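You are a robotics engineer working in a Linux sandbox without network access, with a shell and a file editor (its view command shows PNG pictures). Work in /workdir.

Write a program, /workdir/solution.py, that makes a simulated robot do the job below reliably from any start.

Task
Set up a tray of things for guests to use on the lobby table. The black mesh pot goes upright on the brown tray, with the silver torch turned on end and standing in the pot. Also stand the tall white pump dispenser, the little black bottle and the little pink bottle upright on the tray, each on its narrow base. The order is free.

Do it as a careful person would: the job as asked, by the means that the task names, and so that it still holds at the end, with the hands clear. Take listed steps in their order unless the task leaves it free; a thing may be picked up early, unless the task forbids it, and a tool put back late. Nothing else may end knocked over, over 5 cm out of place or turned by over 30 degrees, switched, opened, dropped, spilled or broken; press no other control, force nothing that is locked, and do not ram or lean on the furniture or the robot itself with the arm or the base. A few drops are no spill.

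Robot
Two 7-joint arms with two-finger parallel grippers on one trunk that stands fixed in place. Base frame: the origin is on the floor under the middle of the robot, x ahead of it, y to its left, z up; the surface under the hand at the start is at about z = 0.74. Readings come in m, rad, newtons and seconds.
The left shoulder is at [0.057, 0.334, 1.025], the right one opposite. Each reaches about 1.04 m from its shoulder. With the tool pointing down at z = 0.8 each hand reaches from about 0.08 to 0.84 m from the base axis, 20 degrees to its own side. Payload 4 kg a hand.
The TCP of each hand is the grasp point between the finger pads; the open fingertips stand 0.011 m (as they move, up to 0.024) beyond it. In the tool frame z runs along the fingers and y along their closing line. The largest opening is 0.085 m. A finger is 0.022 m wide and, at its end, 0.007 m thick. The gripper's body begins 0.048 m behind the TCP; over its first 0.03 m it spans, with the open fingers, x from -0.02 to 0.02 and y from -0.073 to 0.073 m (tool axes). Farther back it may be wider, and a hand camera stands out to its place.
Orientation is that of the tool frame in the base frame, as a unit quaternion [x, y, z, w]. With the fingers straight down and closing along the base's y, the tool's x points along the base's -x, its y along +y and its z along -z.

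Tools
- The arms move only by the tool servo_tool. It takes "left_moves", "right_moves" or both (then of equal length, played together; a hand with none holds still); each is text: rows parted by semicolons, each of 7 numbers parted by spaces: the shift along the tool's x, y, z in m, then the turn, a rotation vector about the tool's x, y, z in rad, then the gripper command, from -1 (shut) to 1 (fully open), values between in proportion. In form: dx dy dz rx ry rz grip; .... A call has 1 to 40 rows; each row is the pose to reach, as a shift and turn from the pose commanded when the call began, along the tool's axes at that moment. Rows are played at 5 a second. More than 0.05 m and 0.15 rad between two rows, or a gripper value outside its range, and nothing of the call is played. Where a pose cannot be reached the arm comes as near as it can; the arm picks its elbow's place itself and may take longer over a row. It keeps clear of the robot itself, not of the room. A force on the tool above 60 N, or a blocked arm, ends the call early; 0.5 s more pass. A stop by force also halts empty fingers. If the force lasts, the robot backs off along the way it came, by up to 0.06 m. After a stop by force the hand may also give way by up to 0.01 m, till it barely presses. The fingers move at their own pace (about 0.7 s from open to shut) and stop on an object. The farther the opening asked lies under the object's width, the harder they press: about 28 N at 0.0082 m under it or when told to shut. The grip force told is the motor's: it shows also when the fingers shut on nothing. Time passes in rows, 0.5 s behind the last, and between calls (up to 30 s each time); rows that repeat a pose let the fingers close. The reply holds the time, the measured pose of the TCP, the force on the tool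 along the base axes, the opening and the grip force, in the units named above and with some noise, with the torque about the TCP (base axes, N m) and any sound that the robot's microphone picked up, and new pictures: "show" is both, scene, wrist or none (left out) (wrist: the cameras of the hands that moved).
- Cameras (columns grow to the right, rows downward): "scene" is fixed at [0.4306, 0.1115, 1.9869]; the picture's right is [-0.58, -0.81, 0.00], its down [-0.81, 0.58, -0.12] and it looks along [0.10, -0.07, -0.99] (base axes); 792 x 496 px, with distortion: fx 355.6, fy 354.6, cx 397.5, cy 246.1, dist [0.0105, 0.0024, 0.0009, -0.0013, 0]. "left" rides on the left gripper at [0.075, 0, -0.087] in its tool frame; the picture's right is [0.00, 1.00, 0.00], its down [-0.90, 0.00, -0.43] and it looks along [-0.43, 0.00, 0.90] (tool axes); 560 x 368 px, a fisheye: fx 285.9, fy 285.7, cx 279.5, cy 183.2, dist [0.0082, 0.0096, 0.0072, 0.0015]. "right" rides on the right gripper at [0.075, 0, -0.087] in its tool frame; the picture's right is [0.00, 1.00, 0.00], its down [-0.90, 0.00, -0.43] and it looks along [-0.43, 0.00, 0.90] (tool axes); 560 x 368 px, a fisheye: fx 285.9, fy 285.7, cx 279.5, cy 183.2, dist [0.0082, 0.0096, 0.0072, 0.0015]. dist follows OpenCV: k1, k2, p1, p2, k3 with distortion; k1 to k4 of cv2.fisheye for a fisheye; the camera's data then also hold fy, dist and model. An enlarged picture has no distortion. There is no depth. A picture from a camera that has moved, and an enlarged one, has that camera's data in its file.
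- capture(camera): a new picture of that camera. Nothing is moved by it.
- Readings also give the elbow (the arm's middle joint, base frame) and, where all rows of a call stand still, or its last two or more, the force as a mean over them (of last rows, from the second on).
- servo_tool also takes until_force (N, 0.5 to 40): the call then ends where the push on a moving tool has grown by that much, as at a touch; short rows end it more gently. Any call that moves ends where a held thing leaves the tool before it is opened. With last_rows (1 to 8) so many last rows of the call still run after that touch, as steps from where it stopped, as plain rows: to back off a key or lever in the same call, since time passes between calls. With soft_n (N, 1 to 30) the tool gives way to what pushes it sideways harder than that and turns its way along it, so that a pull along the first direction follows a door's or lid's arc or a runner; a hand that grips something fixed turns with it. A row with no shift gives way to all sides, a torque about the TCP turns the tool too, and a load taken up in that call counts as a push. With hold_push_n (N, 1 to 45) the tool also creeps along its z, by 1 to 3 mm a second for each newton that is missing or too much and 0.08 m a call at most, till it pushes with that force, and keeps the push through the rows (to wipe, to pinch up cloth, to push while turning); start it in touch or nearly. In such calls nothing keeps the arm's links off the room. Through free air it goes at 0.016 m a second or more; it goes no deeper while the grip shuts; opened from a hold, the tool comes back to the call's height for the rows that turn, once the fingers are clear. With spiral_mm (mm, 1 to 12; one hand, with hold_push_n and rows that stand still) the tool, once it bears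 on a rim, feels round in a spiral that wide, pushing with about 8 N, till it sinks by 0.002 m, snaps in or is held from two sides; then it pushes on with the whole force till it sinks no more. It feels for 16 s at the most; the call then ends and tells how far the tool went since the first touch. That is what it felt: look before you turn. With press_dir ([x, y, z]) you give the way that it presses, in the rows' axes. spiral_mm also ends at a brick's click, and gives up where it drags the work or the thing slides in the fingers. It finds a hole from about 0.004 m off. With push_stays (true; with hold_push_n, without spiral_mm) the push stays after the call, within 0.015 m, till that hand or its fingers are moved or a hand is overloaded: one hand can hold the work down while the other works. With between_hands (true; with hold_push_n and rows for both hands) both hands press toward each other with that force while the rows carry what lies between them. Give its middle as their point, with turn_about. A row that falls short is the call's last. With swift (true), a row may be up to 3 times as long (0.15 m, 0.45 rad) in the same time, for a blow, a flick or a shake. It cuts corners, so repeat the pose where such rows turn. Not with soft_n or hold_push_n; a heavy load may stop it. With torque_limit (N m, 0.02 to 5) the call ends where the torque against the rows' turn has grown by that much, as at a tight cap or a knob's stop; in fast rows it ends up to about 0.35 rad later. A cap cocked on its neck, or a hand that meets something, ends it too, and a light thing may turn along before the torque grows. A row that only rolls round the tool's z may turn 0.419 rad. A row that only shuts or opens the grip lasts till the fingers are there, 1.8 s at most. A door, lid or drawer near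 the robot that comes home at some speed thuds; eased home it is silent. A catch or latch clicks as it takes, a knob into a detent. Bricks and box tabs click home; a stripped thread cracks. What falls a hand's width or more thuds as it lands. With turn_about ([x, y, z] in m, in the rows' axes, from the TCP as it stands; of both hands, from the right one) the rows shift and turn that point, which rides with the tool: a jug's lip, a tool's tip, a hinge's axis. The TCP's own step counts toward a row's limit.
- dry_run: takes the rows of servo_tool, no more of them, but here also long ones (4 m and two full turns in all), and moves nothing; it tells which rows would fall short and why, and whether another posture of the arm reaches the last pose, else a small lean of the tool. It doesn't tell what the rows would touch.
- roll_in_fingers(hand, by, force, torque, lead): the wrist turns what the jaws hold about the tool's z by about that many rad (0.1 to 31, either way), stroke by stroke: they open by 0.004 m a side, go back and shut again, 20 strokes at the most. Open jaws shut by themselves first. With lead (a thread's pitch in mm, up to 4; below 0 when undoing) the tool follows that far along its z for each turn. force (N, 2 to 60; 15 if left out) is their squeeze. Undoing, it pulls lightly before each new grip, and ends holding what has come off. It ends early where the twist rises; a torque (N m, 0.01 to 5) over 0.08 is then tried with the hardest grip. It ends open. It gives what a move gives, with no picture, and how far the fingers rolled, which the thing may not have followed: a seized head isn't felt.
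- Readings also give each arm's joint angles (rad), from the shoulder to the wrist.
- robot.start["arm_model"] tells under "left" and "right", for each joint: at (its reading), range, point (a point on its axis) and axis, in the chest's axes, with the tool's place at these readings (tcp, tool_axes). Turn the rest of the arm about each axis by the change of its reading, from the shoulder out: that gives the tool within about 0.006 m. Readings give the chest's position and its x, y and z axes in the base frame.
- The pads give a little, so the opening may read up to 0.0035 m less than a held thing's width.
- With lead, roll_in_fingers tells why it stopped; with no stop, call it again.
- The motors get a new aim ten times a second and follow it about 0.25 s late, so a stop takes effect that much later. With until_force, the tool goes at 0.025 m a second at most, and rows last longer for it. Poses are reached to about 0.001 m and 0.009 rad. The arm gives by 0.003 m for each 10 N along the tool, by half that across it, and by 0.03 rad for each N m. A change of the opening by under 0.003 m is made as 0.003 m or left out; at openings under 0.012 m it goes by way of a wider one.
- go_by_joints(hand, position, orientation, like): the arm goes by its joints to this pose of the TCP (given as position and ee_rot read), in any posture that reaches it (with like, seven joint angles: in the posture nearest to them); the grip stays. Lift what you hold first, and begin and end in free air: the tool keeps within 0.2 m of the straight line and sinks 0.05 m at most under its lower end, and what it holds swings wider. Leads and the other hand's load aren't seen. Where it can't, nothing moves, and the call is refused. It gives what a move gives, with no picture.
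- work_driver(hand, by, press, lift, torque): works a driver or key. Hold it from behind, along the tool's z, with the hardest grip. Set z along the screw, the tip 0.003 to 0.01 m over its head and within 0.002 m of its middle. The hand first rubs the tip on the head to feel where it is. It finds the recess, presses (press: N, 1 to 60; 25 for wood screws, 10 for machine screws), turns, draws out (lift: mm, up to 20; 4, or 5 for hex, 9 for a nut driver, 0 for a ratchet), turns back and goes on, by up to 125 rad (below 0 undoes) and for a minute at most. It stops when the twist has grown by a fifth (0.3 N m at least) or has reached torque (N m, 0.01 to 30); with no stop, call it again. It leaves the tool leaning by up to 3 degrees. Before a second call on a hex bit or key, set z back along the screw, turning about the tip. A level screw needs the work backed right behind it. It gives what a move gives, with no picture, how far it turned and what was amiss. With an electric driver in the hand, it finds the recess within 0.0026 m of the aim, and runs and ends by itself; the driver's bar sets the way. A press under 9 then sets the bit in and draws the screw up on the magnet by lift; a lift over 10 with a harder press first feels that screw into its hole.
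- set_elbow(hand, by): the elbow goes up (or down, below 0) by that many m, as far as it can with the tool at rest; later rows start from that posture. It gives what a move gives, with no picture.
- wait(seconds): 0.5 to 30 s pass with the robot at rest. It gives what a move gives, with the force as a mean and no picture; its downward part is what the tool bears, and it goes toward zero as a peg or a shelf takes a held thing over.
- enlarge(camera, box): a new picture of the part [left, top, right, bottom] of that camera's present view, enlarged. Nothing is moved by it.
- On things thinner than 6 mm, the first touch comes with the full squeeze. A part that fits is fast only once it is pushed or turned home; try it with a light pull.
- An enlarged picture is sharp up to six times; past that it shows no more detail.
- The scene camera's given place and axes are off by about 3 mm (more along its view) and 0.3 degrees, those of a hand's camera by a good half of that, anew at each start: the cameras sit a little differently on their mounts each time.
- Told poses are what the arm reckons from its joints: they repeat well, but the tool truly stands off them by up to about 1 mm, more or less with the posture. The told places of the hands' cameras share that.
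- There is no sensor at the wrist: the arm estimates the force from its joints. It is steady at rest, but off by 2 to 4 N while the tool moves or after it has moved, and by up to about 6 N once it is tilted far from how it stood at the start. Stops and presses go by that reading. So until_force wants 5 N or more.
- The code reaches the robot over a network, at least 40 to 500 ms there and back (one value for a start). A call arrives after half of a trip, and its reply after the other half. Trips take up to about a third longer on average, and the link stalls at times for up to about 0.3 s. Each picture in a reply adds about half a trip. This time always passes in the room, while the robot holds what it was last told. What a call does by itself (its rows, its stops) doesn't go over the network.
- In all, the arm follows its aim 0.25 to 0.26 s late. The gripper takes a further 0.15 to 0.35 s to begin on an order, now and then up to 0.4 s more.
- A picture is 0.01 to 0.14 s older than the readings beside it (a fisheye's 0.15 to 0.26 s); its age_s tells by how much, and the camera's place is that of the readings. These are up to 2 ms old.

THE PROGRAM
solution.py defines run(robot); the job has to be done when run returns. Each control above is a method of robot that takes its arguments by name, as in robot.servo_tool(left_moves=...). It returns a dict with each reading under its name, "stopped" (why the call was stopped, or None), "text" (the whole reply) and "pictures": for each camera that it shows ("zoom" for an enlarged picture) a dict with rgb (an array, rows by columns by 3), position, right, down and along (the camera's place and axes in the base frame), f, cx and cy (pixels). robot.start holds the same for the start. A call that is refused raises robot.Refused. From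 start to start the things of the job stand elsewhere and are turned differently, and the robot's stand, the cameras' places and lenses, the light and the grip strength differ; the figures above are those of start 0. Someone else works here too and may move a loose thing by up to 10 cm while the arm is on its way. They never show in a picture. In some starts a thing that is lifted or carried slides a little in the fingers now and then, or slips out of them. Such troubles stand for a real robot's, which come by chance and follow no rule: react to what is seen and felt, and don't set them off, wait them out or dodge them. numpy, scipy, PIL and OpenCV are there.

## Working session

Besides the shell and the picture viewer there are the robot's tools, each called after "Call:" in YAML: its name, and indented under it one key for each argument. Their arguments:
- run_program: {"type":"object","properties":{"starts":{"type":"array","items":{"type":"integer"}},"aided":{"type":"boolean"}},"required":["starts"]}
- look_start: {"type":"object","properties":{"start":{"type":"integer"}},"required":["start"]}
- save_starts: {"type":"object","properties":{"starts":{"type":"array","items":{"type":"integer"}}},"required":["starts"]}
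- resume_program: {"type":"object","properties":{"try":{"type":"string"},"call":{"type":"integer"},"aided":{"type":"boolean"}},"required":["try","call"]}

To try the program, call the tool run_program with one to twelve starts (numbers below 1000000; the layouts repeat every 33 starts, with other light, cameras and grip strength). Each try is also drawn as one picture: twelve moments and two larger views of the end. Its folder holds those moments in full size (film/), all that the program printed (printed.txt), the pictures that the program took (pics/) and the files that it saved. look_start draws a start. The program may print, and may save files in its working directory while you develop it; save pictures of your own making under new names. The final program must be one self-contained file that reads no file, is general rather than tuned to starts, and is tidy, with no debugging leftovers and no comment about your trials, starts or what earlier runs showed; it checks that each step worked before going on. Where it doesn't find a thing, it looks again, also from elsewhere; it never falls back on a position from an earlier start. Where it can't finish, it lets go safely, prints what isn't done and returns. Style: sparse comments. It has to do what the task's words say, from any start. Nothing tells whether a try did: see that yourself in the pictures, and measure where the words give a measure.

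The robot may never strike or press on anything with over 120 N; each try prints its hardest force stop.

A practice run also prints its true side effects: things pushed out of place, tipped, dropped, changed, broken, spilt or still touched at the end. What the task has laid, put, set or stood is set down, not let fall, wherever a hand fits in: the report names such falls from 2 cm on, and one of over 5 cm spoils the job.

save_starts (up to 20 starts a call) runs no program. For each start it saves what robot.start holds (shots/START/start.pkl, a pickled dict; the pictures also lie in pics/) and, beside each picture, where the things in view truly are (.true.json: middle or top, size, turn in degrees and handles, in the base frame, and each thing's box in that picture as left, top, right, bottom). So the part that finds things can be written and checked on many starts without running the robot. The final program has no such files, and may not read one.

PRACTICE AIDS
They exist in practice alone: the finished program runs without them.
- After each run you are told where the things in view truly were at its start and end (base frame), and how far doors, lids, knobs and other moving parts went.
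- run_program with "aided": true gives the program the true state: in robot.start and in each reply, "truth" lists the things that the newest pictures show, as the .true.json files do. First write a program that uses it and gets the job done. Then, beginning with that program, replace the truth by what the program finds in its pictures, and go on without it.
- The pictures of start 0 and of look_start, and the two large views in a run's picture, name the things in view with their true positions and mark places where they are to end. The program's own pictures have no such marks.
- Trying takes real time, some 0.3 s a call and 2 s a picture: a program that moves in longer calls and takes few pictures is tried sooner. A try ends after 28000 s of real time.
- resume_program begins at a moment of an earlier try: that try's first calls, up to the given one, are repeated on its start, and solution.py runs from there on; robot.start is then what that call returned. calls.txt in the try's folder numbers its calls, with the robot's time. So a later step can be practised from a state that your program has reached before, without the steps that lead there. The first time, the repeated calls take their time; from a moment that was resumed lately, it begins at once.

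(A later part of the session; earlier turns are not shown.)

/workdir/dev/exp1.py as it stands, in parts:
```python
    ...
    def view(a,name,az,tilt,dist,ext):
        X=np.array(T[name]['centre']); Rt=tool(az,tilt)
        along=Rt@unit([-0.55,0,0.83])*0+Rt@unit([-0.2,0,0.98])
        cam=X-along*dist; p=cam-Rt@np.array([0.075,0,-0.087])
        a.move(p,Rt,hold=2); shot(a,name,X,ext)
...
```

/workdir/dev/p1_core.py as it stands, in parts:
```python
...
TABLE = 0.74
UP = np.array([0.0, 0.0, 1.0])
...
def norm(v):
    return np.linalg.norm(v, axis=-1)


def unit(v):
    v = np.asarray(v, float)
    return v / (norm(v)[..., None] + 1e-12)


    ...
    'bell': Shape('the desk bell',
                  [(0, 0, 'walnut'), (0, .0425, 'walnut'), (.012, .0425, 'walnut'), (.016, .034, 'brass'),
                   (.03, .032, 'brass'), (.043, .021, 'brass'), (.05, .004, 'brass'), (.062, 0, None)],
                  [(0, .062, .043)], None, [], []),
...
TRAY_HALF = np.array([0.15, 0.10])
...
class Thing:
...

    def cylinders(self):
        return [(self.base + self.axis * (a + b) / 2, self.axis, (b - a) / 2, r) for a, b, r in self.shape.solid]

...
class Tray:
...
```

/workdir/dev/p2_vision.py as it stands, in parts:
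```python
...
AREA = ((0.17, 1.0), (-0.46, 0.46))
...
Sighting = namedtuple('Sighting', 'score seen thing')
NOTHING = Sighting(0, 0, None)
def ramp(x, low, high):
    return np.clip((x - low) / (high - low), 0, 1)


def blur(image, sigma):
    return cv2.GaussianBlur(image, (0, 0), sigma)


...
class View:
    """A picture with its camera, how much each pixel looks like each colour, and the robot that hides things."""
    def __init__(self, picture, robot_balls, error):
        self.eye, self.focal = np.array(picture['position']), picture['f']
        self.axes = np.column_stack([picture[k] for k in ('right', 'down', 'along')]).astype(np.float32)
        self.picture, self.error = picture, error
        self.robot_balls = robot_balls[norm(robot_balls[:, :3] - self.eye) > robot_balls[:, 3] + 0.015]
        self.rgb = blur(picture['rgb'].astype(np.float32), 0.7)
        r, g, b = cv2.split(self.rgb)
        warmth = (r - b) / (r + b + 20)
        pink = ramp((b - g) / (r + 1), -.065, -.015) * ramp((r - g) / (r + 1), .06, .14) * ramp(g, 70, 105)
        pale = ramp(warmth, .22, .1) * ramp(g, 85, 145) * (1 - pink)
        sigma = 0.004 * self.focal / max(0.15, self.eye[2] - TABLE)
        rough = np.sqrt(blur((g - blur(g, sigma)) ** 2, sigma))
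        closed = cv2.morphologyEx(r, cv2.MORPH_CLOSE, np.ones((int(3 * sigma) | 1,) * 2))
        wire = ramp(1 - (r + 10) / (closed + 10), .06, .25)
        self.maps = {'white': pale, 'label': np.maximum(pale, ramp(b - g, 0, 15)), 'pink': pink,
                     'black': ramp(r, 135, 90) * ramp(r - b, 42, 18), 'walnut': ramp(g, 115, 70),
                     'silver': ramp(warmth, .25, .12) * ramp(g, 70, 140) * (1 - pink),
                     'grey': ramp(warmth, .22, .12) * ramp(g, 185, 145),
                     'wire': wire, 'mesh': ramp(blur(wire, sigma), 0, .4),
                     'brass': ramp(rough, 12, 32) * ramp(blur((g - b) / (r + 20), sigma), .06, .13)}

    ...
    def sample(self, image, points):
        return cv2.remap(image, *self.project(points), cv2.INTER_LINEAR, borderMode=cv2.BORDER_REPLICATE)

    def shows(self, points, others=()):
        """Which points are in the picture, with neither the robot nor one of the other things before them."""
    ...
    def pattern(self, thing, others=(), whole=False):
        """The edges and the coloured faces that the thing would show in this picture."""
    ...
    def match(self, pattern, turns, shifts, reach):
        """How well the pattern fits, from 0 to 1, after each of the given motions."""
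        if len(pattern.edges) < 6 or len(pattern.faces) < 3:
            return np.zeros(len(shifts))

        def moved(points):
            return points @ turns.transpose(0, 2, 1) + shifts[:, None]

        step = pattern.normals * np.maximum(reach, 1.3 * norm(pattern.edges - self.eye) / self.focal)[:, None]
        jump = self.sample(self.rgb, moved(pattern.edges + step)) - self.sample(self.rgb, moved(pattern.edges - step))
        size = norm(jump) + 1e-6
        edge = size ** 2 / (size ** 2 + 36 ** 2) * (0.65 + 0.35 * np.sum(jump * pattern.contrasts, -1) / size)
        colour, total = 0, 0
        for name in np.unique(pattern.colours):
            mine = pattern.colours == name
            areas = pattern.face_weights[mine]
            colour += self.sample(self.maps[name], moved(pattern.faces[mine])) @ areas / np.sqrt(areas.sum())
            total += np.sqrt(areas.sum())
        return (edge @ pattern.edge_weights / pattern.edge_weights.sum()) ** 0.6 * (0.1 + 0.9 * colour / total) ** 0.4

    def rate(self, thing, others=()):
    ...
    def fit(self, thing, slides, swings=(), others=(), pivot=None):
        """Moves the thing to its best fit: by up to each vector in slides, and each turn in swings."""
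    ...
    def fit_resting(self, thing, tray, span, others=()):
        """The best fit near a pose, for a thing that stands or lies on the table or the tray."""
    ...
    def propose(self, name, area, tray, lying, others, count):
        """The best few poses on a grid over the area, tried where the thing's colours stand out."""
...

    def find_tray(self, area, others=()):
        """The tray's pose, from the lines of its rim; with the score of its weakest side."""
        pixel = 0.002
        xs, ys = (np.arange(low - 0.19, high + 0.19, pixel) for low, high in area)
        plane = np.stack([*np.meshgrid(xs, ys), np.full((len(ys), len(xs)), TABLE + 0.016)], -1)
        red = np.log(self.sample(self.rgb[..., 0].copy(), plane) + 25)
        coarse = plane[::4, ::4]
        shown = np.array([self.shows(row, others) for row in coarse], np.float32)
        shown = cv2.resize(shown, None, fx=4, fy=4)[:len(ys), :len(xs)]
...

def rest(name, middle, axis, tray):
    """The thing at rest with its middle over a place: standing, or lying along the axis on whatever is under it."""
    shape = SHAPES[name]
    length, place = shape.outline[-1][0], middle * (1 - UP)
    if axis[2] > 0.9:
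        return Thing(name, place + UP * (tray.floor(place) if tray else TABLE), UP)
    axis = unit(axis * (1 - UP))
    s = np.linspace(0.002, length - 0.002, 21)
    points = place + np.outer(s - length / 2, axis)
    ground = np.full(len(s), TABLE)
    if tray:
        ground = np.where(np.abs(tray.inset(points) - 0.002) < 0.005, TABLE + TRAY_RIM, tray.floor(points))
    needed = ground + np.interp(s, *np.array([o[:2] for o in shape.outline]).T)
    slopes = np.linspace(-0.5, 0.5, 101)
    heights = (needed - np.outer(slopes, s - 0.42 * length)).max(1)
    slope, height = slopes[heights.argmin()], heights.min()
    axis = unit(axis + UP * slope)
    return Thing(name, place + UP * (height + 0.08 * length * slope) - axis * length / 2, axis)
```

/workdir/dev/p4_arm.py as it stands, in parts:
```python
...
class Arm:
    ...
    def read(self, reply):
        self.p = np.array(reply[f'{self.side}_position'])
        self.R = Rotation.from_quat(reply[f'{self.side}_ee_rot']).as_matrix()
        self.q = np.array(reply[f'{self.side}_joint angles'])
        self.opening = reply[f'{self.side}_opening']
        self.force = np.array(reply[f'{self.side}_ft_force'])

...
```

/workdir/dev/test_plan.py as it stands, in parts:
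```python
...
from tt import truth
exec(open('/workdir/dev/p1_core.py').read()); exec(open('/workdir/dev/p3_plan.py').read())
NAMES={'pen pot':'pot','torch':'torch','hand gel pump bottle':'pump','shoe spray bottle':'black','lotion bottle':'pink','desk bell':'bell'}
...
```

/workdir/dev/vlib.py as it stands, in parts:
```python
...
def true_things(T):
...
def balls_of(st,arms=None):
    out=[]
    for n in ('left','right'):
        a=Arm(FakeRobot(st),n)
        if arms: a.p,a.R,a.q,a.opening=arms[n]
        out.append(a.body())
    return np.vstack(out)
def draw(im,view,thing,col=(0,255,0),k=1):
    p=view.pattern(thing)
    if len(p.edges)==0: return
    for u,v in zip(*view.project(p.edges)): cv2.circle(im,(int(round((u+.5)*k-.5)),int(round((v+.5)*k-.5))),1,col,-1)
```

View /workdir/v/a.png

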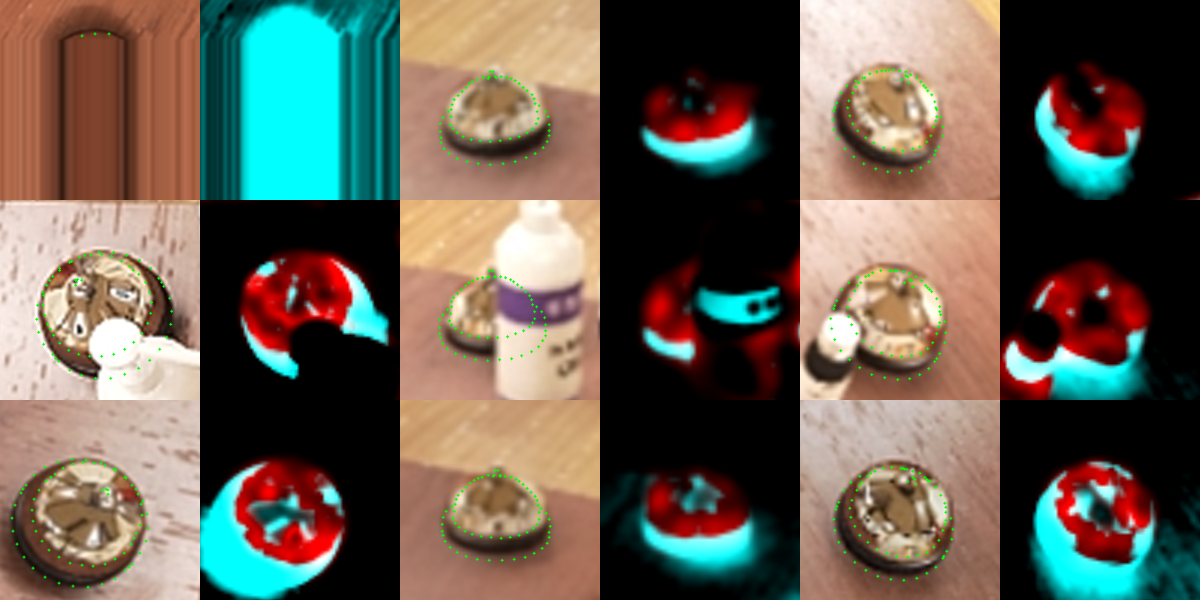

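```bash
cd /workdir && python3 - <<'EOF'
s=open('dev/p2_vision.py').read()
s=s.replace('''        colour, total = 0, 0
        for name in np.unique(pattern.colours):
            mine = pattern.colours == name
            areas = pattern.face_weights[mine]
            colour += self.sample(self.maps[name], moved(pattern.faces[mine])) @ areas / np.sqrt(areas.sum())
            total += np.sqrt(areas.sum())
        return (edge @ pattern.edge_weights / pattern.edge_weights.sum()) ** 0.6 * (0.1 + 0.9 * colour / total) ** 0.4
''','''        colour, total = 0, 0
        for name in np.unique(pattern.colours):
            mine = pattern.colours == name
            areas = pattern.face_weights[mine]
            share = self.sample(self.maps[name], moved(pattern.faces[mine])) @ areas / areas.sum()
            colour, total = colour + np.log(0.06 + 0.94 * share) * areas.sum() ** 0.3, total + areas.sum() ** 0.3
        return (edge @ pattern.edge_weights / pattern.edge_weights.sum()) ** 0.6 * np.exp(0.45 * colour / total)
''')
s=s.replace("ramp(rough, 12, 32) * ramp(blur((g - b) / (r + 20), sigma), .06, .13)","ramp(rough, 9, 22) * ramp(blur((g - b) / (r + 20), sigma), .05, .11)")
a=s.index("    def find_tray("); b=s.index("def rest(")
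s=s[:a]+'''    def find_tray(self, area, yaws, others):
        """The tray's pose, from the lines of its rim."""
        pixel, margin = 0.002, 100
        xs, ys = (np.arange(low - margin * pixel, high + margin * pixel, pixel) for low, high in area)
        plane = np.stack([*np.meshgrid(xs, ys), np.full((len(ys), len(xs)), TABLE + 0.016)], -1)
        red = np.log(self.sample(self.rgb[..., 0].copy(), plane) + 25)
        shown = np.array([self.shows(row, others) for row in plane[::4, ::4]], np.float32)
        shown = cv2.resize(cv2.erode(shown, None), None, fx=4, fy=4)[:len(ys), :len(xs)]
        gx, gy = cv2.Sobel(red, -1, 1, 0) / 8, cv2.Sobel(red, -1, 0, 1) / 8
        total = blur(gx * gx + gy * gy, 1.2) + 0.03 ** 2
        lines = [blur(gx * gx - gy * gy, 1.2) / total * shown, blur(2 * gx * gy, 1.2) / total * shown]

        def rate(yaw, cells):
            along = lines[0] * np.float32(np.cos(2 * yaw)) + lines[1] * np.float32(np.sin(2 * yaw))
            axes, half, means, seen = Tray((0, 0), yaw).axes, TRAY_HALF - 0.003, [], []
            for k, sign in product((0, 1), (-1, 1)):
                side = np.linspace(-1, 1, 30)[:, None] * (half[1 - k] - 0.015) * axes[1 - k] + sign * half[k] * axes[k]
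                at = np.float32(cells[:, None] + side / pixel)
                means.append((1 - 2 * k) * cv2.remap(along, at, None, cv2.INTER_LINEAR).mean(1))
                seen.append(cv2.remap(shown, at, None, cv2.INTER_LINEAR).mean(1))
            means, seen = np.array(means), np.array(seen)
            score = (means.mean(0) / (seen.mean(0) + 0.05) + ((means + 0.06) / (seen + 0.1)).min(0)) / 2
            i = (score * (seen.mean(0) > 0.4)).argmax()
            return Sighting(score[i], seen[:, i].mean(), Tray((xs[0], ys[0]) + cells[i] * pixel, yaw))

        cells = np.array(list(product(*(np.arange(margin, len(a) - margin + 1, 3.0) for a in (xs, ys)))))
        tray = best_of(rate(yaw, cells) for yaw in yaws).thing
        cells = (tray.centre - (xs[0], ys[0])) / pixel + list(product(np.arange(-3, 3.1, 0.5), repeat=2))
        return best_of(rate(tray.yaw + step, cells) for step in np.radians(np.arange(-2, 2.1, 0.5)))

    def doubt(self, point):
        """How far off this camera may place a point."""
        ray = point - self.eye
        return self.error + 0.004 * norm(ray) ** 2 / max(abs(ray[2]), 0.05)


def best_of(sightings):
    return max(sightings, key=lambda s: s.score, default=NOTHING)


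def around(point, reach):
    return [(max(x - reach, low), min(x + reach, high)) for x, (low, high) in zip(point, AREA)]


def pool(views, sightings, point):
    """The joint score of one thing's sightings in several views, and how much each tells of its place."""
    scores, seen = (np.array([s[k] for s in sightings]) for k in (0, 1))
    clear = seen ** 2 * [min(1, view.focal / norm(point - view.eye) / 600) for view in views]
    trust = (seen * scores ** 2 / [view.doubt(point) for view in views]) ** 2 + 1e-9
    return (scores @ clear + 0.03) / (clear.sum() + 0.1), seen.max(), trust / trust.sum()


def judge(views, thing, tray, others, span=0.014):
    """What all views together say of a thing that rests near a pose."""
    views = [view for view in views if view.pattern(thing, others).seen > 0.3]
    if not views:
        return Sighting(0, 0, thing)
    fits = [view.fit_resting(thing, tray, span, others) for view in views]
    score, seen, trust = pool(views, fits, thing.middle)
    return Sighting(score, seen, rest(thing.name, trust @ [s.thing.middle for s in fits],
                                      unit(trust @ [s.thing.axis for s in fits]), tray))


def judge_tray(views, tray, others):
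    area, yaws = [(x - .015, x + .015) for x in tray.centre], tray.yaw + np.radians([-3, 0, 3])
    fits = [(view, view.find_tray(area, yaws, others)) for view in views]
    fits = [(view, fit) for view, fit in fits if fit.seen > 0.35]
    if not fits:
        return Sighting(0, 0, tray)
    views, fits = zip(*fits)
    score, seen, trust = pool(views, fits, np.append(tray.centre, TABLE))
    return Sighting(score, seen, Tray(trust @ [s.thing.centre for s in fits], trust @ [s.thing.yaw for s in fits]))


def search_tray(views, others):
    guesses = [view.find_tray(AREA, np.radians(np.arange(0, 180, 3)), others) for view in views]
    return best_of(judge_tray(views, guess.thing, others) for guess in guesses)


def search(views, name, area, tray, others, lying):
    """Sightings of a standing or a lying thing within the area, clear of the other things."""
    guesses = [view.fit_resting(thing, tray, 0.008, others) for view in views
               for thing in view.propose(name, area, tray, lying, others, 3)]
    chosen = []
    for guess in sorted(guesses, key=lambda s: -s.score):
        thing = guess.thing
        if len(chosen) < 4 and guess.score > 0.4 and not any(thing.overlaps(other) for other in others) and all(
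                norm(thing.middle - c.middle) > 0.025 or thing.axis @ c.axis < 0.8 for c in chosen):
            chosen += [thing, thing.reversed()] if lying else [thing]
    return [judge(views, thing, tray, others) for thing in chosen]


'''+s[b:]
open('dev/p2_vision.py','w').write(s)
s=open('dev/p1_core.py').read()
s=s.replace('''    def cylinders(self):''','''    def reversed(self):
        """The thing turned end for end, seen from above."""
        axis = self.axis * [-1, -1, 1]
        return Thing(self.name, self.middle - axis * self.length / 2, axis)

    def overlaps(self, other):
        mine, theirs = (np.linspace(t.base, t.base + t.axis * t.length, 9)[1:-1, :2] for t in (self, other))
        return norm(mine[:, None] - theirs).min() < 0.6 * (self.radius + other.radius)

    def cylinders(self):''')
s=s.replace("""[(0, 0, 'walnut'), (0, .0425, 'walnut'), (.012, .0425, 'walnut'), (.016, .034, 'brass'),
                   (.03, .032, 'brass'), (.043, .021, 'brass'), (.05, .004, 'brass'), (.062, 0, None)],""","""[(0, 0, 'walnut'), (0, .04, 'walnut'), (.012, .041, 'walnut'), (.016, .036, 'brass'),
                   (.03, .033, 'brass'), (.043, .022, 'brass'), (.05, .004, 'brass'), (.062, 0, None)],""")
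open('dev/p1_core.py','w').write(s)
EOF
cat > dev/ev3.py <<'EOF'
exec(open('/workdir/dev/vlib.py').read())
for r in sys.argv[1:]:
    e,st=pickle.load(open(f'{r}/survey.pkl','rb')); tray,T=true_things(e['truth']); t0=time.time()
    B=balls_of(st,e['arms']); Vs=[View(p,B,er) for p,er in zip(e['pics'],(.004,.002,.002))]
    s=search_tray(Vs,()); tr=s.thing
    o=f"{r[-2:]} tray {s.score:.2f} {norm(tr.centre-tray.centre)*1000:2.0f} {(np.degrees(tr.yaw-tray.yaw)+90)%180-90:2.0f}"
    found=[]
    for n in ('pump','black','pink','torch','pot','bell'):
        ss=sorted(search(Vs,n,AREA,tr,found,n=='torch'),key=lambda s:-s.score)+[NOTHING]*2
        b=ss[0]; nxt=[s for s in ss[1:] if s.thing is None or norm(s.thing.middle-b.thing.middle)>.02 or s.thing.axis@b.thing.axis<.8][0]
        if b.thing: found.append(b.thing)
        o+=f" |{n} {b.score:.2f}/{nxt.score:.2f} "+(f"{norm(b.thing.middle-T[n].middle)*1000:2.0f}" if n in T and b.thing else f'{b.thing.base[:2].round(2)}' if b.thing else '')
        if n=='torch': o+=f' {np.degrees(np.arccos(min(1,b.thing.axis@T[n].axis))):.0f}d'
    print(o,f'{time.time()-t0:.0f}s',flush=True)
EOF
export OMP_NUM_THREADS=1 OPENBLAS_NUM_THREADS=1; python3 dev/ev3.py runs/010_* > dev/o1.txt 2>&1 & python3 dev/ev3.py runs/009_* > dev/o2.txt 2>&1; wait; cat dev/o1.txt dev/o2.txt
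```

```text
13 tray 0.76  1  0 |pump 0.81/0.34  3 |black 0.68/0.40  1 |pink 0.72/0.19  2 |torch 0.75/0.67  3 1d |pot 0.62/0.14  2 |bell 0.67/0.00  2 12s
14 tray 0.75  2  0 |pump 0.73/0.21  2 |black 0.72/0.00  2 |pink 0.66/0.10  5 |torch 0.73/0.64  3 2d |pot 0.51/0.00  2 |bell 0.61/0.00 [ 0.78 -0.15] 12s
15 tray 0.77  5  0 |pump 0.74/0.30  2 |black 0.71/0.41  2 |pink 0.75/0.00  3 |torch 0.73/0.68  7 2d |pot 0.58/0.00  4 |bell 0.67/0.00 [ 0.7  -0.21] 13s
16 tray 0.81  1  0 |pump 0.78/0.33  3 |black 0.74/0.41  2 |pink 0.73/0.32  2 |torch 0.76/0.66  2 1d |pot 0.58/0.28  1 |bell 0.70/0.00 [ 0.84 -0.21] 13s
17 tray 0.75  1 -0 |pump 0.71/0.36  3 |black 0.68/0.39  5 |pink 0.77/0.37  2 |torch 0.72/0.63  7 1d |pot 0.62/0.35  0 |bell 0.66/0.00 [ 0.73 -0.26] 13s
18 tray 0.81  3 -0 |pump 0.72/0.26  3 |black 0.72/0.41  2 |pink 0.71/0.23  2 |torch 0.72/0.66  2 2d |pot 0.58/0.39  2 |bell 0.67/0.29 [ 0.81 -0.31] 13s
19 tray 0.76  3 -0 |pump 0.75/0.38  2 |black 0.73/0.39  2 |pink 0.71/0.00  3 |torch 0.74/0.67  3 0d |pot 0.66/0.31  3 |bell 0.69/0.00 [ 0.78 -0.24] 13s
20 tray 0.78  3  0 |pump 0.72/0.33  2 |black 0.77/0.40  1 |pink 0.79/0.00  1 |torch 0.74/0.66  1 1d |pot 0.52/0.29  2 |bell 0.70/0.19  2 13s
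21 tray 0.78  3  0 |pump 0.73/0.31  5 |black 0.67/0.39  2 |pink 0.71/0.00  4 |torch 0.76/0.64  2 1d |pot 0.55/0.26  2 |bell 0.64/0.00 [ 0.86 -0.21] 12s
22 tray 0.71  3  1 |pump 0.71/0.48  1 |black 0.74/0.40  1 |pink 0.78/0.00  2 |torch 0.79/0.68  2 2d |pot 0.52/0.00  3 |bell 0.68/0.00  4 12s
23 tray 0.74  5 -0 |pump 0.75/0.21  3 |black 0.67/0.39  3 |pink 0.70/0.22  2 |torch 0.74/0.65  4 1d |pot 0.55/0.32  4 |bell 0.69/0.00 [ 0.78 -0.15] 12s
24 tray 0.75  4  0 |pump 0.72/0.32  3 |black 0.73/0.40  2 |pink 0.76/0.14  2 |torch 0.74/0.67  5 2d |pot 0.59/0.00  2 |bell 0.66/0.00 [ 0.66 -0.21] 12s
t0 tray 0.75  1  1 |pump 0.75/0.29  8 |black 0.75/0.39  1 |pink 0.70/0.39  1 |torch 0.78/0.63  4 1d |pot 0.61/0.37  2 |bell 0.67/0.30 [ 0.83 -0.34] 12s
t1 tray 0.77  6  0 |pump 0.75/0.00  4 |black 0.75/0.39  2 |pink 0.74/0.00  1 |torch 0.76/0.66  5 1d |pot 0.64/0.32  2 |bell 0.69/0.00 [ 0.76 -0.21] 12s
10 tray 0.75  2  0 |pump 0.65/0.36  6 |black 0.72/0.00  2 |pink 0.73/0.38  4 |torch 0.76/0.66  6 0d |pot 0.52/0.00  8 |bell 0.63/0.00 [ 0.83 -0.23] 12s
11 tray 0.74  6  0 |pump 0.72/0.35  2 |black 0.61/0.00  4 |pink 0.69/0.00  6 |torch 0.74/0.69  7 2d |pot 0.57/0.00  3 |bell 0.60/0.00 [ 0.67 -0.31] 12s
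12 tray 0.78  2  0 |pump 0.68/0.28  5 |black 0.69/0.39  3 |pink 0.76/0.37  6 |torch 0.76/0.67  4 1d |pot 0.50/0.32  2 |bell 0.65/0.00  2 12s
t2 tray 0.79  4  0 |pump 0.78/0.00  7 |black 0.72/0.40  2 |pink 0.77/0.00  3 |torch 0.72/0.63  3 1d |pot 0.63/0.42  3 |bell 0.68/0.00 [ 0.79 -0.31] 12s
t4 tray 0.77  6  0 |pump 0.70/0.41  7 |black 0.75/0.40  2 |pink 0.71/0.00  4 |torch 0.80/0.67  2 1d |pot 0.66/0.27  2 |bell 0.66/0.00 [ 0.78 -0.17] 13s
t5 tray 0.78  3 -0 |pump 0.77/0.00  4 |black 0.76/0.41  2 |pink 0.75/0.00  3 |torch 0.71/0.61  3 1d |pot 0.59/0.34  3 |bell 0.67/0.31 [ 0.82 -0.21] 13s
t6 tray 0.74  2  1 |pump 0.70/0.29  5 |black 0.73/0.42  4 |pink 0.68/0.00  3 |torch 0.69/0.64  7 2d |pot 0.66/0.35  6 |bell 0.66/0.00 [ 0.73 -0.21] 12s
t7 tray 0.72  2  0 |pump 0.70/0.32  5 |black 0.72/0.00  1 |pink 0.73/0.00  2 |torch 0.77/0.69  2 1d |pot 0.53/0.37  1 |bell 0.67/0.00  3 12s
t8 tray 0.76  5  1 |pump 0.74/0.39  7 |black 0.63/0.38  4 |pink 0.71/0.36  3 |torch 0.77/0.67  4 1d |pot 0.50/0.00  2 |bell 0.63/0.00 [ 0.71 -0.26] 11s
t9 tray 0.75  3  0 |pump 0.67/0.23  8 |black 0.71/0.40  4 |pink 0.74/0.00  2 |torch 0.68/0.67  3 0d |pot 0.61/0.37  5 |bell 0.69/0.00 [ 0.73 -0.21] 12s
```

```bash
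cd /workdir && cat > dev/ev4.py <<'EOF'
exec(open('/workdir/dev/vlib.py').read())
rng=np.random.default_rng(0)
for r in sys.argv[1:]:
    log,st=pickle.load(open(f'{r}/log.pkl','rb')); out={}
    for e in log:
        if e['cam'] not in('left','right') or e['tag'] not in('high','back','grasp','left'): continue
        tray,T=true_things(e['truth']); n=e['name']; t=T[n]; V=View(e['pics'][0],balls_of(st,e['arms']),0.001)
        others=[x for k,x in T.items() if k!=n]
        g=rest(n,t.middle+[*rng.normal(0,.005,2),0],t.axis,tray)
        s=V.fit_resting(g,tray,.014,others); R=e['arms'][e['cam']][1]; d=(s.thing.middle-t.middle)*1000
        o=f"{e['tag'][0]} {s.score:.2f}({s.seen:.1f}) y{d@R[:,1]:3.0f} f{d@np.cross(R[:,1],UP):3.0f}"
        if n=='torch' and e['tag']!='left': o+=f" {np.degrees(np.arccos(min(1,s.thing.axis@t.axis))):.0f}d r{V.fit_resting(g.reversed(),tray,.014,others).score:.2f}"
        out.setdefault(n,[]).append(o)
    for n,o in out.items(): print(r[-3:],f'{n:5}',' | '.join(o))
EOF
export OMP_NUM_THREADS=1 OPENBLAS_NUM_THREADS=1; python3 dev/ev4.py runs/007_start3 runs/008_* | sort -k2,2 -s
```

```text
rt3 black h 0.66(1.0) y -3 f -2 | b 0.84(1.0) y -2 f -0 | g 0.66(1.0) y -2 f -1 | l 0.75(1.0) y -2 f -0
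100 black h 0.66(1.0) y -2 f -1 | b 0.74(1.0) y -2 f -1 | g 0.71(1.0) y -2 f  0 | l 0.72(1.0) y -2 f -0
101 black h 0.57(1.0) y -2 f -3 | b 0.71(1.0) y -2 f -1 | g 0.46(1.0) y -1 f -1 | l 0.74(1.0) y -1 f -1
103 black h 0.74(1.0) y -4 f -2 | b 0.85(1.0) y -4 f -1 | g 0.75(1.0) y -4 f -1 | l 0.81(1.0) y -4 f -2
104 black h 0.61(1.0) y  1 f  0 | b 0.75(1.0) y  1 f  0 | g 0.76(1.0) y  0 f -0 | l 0.65(1.0) y  0 f -0
105 black h 0.65(1.0) y -1 f  3 | b 0.74(1.0) y -1 f  2 | g 0.80(1.0) y -1 f  2 | l 0.76(1.0) y -2 f  3
106 black h 0.73(1.0) y -0 f -0 | b 0.86(1.0) y -0 f  0 | g 0.71(1.0) y  0 f  0 | l 0.78(1.0) y  1 f -0
rt3 pink  h 0.77(1.0) y -1 f -2 | b 0.79(1.0) y -2 f -1 | g 0.74(1.0) y -2 f -0 | l 0.82(1.0) y -2 f -1
100 pink  h 0.80(1.0) y -3 f -1 | b 0.75(1.0) y -3 f -2 | g 0.60(1.0) y -2 f -3 | l 0.61(1.0) y -1 f -2
101 pink  h 0.74(1.0) y -2 f -2 | b 0.69(1.0) y -2 f -1 | g 0.82(1.0) y -2 f -1 | l 0.69(1.0) y -1 f -1
103 pink  h 0.86(1.0) y -0 f -2 | b 0.85(1.0) y -1 f -1 | g 0.80(1.0) y -1 f -1 | l 0.86(1.0) y  1 f -1
104 pink  h 0.86(1.0) y -1 f  1 | b 0.79(1.0) y -0 f  2 | g 0.77(1.0) y -1 f  3 | l 0.89(1.0) y -1 f  2
105 pink  h 0.79(1.0) y -3 f  2 | b 0.78(1.0) y -1 f  2 | g 0.72(1.0) y -1 f  2 | l 0.80(1.0) y -2 f  2
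106 pink  h 0.91(1.0) y  0 f -1 | b 0.90(1.0) y  1 f  1 | g 0.77(1.0) y  0 f -0 | l 0.87(1.0) y  1 f -1
rt3 pot   h 0.44(1.0) y -2 f -0 | b 0.54(1.0) y -2 f  1 | g 0.62(0.8) y -2 f  1 | l 0.49(1.0) y -1 f  1
100 pot   h 0.40(1.0) y -4 f  0 | b 0.51(1.0) y -3 f  0 | g 0.61(0.8) y -1 f  1 | l 0.53(1.0) y -2 f  1
101 pot   h 0.46(1.0) y -1 f  1 | b 0.55(1.0) y -1 f  1 | g 0.57(0.8) y -1 f  1 | l 0.55(0.9) y -2 f  1
103 pot   h 0.48(1.0) y -2 f -2 | b 0.59(1.0) y -3 f  0 | g 0.68(0.8) y -1 f  1 | l 0.54(1.0) y -4 f -1
104 pot   h 0.47(1.0) y  0 f  2 | b 0.55(1.0) y  2 f  3 | g 0.61(0.8) y  2 f  3 | l 0.54(0.9) y  1 f  3
105 pot   h 0.48(1.0) y  0 f  1 | b 0.50(0.9) y  0 f  1 | g 0.63(0.8) y  0 f  3 | l 0.54(0.9) y  1 f  1
106 pot   h 0.40(1.0) y -1 f -1 | b 0.49(1.0) y  1 f -1 | g 0.54(0.8) y -1 f  2 | l 0.47(0.9) y  0 f  0
rt3 pump  h 0.76(1.0) y -2 f -3 | b 0.62(1.0) y -1 f -1 | g 0.41(0.9) y -1 f -1 | l 0.71(1.0) y -1 f -0
100 pump  h 0.82(1.0) y -3 f -0 | b 0.63(1.0) y -3 f -2 | g 0.38(0.9) y -2 f  0 | l 0.62(1.0) y -2 f -2
101 pump  h 0.70(1.0) y -2 f -2 | b 0.50(1.0) y -1 f -3 | g 0.32(0.9) y -1 f -1 | l 0.59(1.0) y -1 f -2
103 pump  h 0.60(1.0) y  2 f -0 | b 0.64(1.0) y  1 f  1 | g 0.48(0.9) y  1 f  2 | l 0.78(1.0) y  0 f  1
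104 pump  h 0.77(1.0) y -1 f  2 | b 0.74(1.0) y  0 f  1 | g 0.50(0.9) y -0 f  2 | l 0.64(1.0) y -0 f  2
105 pump  h 0.86(1.0) y -2 f -0 | b 0.86(1.0) y -1 f -1 | g 0.37(0.9) y -1 f  0 | l 0.85(1.0) y -1 f -1
106 pump  h 0.69(1.0) y  1 f -1 | b 0.49(1.0) y  1 f -0 | g 0.32(0.8) y  1 f -1 | l 0.77(1.0) y  1 f -0
rt3 torch h 0.76(1.0) y -0 f -1 2d r0.70 | b 0.61(1.0) y  1 f  9 2d r0.52 | g 0.53(0.8) y  0 f 16 0d r0.44 | l 0.27(0.4) y  0 f-13
100 torch h 0.76(0.9) y -0 f 15 1d r0.66 | b 0.63(1.0) y -1 f 17 1d r0.55 | g 0.60(1.0) y -1 f 14 1d r0.40 | l 0.37(0.4) y -1 f -6
101 torch h 0.76(1.0) y -2 f  6 1d r0.68 | b 0.69(1.0) y -2 f 12 1d r0.56 | g 0.58(0.9) y -2 f 16 1d r0.42 | l 0.30(0.4) y -3 f -9
103 torch h 0.70(0.8) y -3 f -5 1d r0.68 | b 0.67(1.0) y -1 f 14 2d r0.52 | g 0.52(1.0) y -0 f 19 2d r0.37
104 torch h 0.81(1.0) y  0 f  3 1d r0.71 | b 0.69(0.8) y  0 f-15 2d r0.52 | g 0.54(0.7) y -1 f-18 2d r0.45 | l 0.72(0.4) y  1 f -6
105 torch h 0.75(1.0) y -3 f  3 1d r0.67 | b 0.69(1.0) y -2 f 13 1d r0.56 | g 0.67(0.8) y -1 f 16 1d r0.46 | l 0.35(0.4) y -3 f -9
```

```bash
cd /workdir && cat > dev/dbg7.py <<'EOF'
exec(open('/workdir/dev/vlib.py').read())
ims=[]
for spec in sys.argv[1:]:
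    r,n,tag=spec.split(':')
    log,st=pickle.load(open(glob.glob(f'runs/00[78]_start{r}')[0]+'/log.pkl','rb'))
    e=[e for e in log if e['cam'] in('left','right') and e['tag']==tag and e['name']==n][0]
    tray,T=true_things(e['truth']); V=View(e['pics'][0],balls_of(st,e['arms']),0.001); im=e['pics'][0]['rgb'].copy()
    draw(im,V,T[n]); s=V.fit_resting(T[n],tray,.014); draw(im,V,s.thing,(0,0,255))
    p=V.pattern(s.thing); print(spec,'%.2f'%s.score,{str(c):round(float(V.sample(V.maps[c],p.faces[p.colours==c][None]).mean()),2) for c in np.unique(p.colours)})
    ims.append(im)
ims+=[ims[0]*0]*(-len(ims)%3)
cv2.imwrite('/workdir/v/a.png',np.vstack([np.hstack(ims[i:i+3]) for i in range(0,len(ims),3)])[...,::-1])
EOF
python3 dev/dbg7.py 100:torch:back 101:torch:grasp 104:torch:back 106:pot:high 101:pump:grasp 101:pump:back
```

```text
100:torch:back 0.65 {'silver': 0.85}
101:torch:grasp 0.59 {'silver': 0.64}
104:torch:back 0.69 {'silver': 0.66}
106:pot:high 0.40 {'grey': 1.0, 'mesh': 0.48, 'wire': 0.33}
101:pump:grasp 0.35 {'label': 0.1, 'white': 0.59}
101:pump:back 0.50 {'label': 0.61, 'white': 0.65}
```

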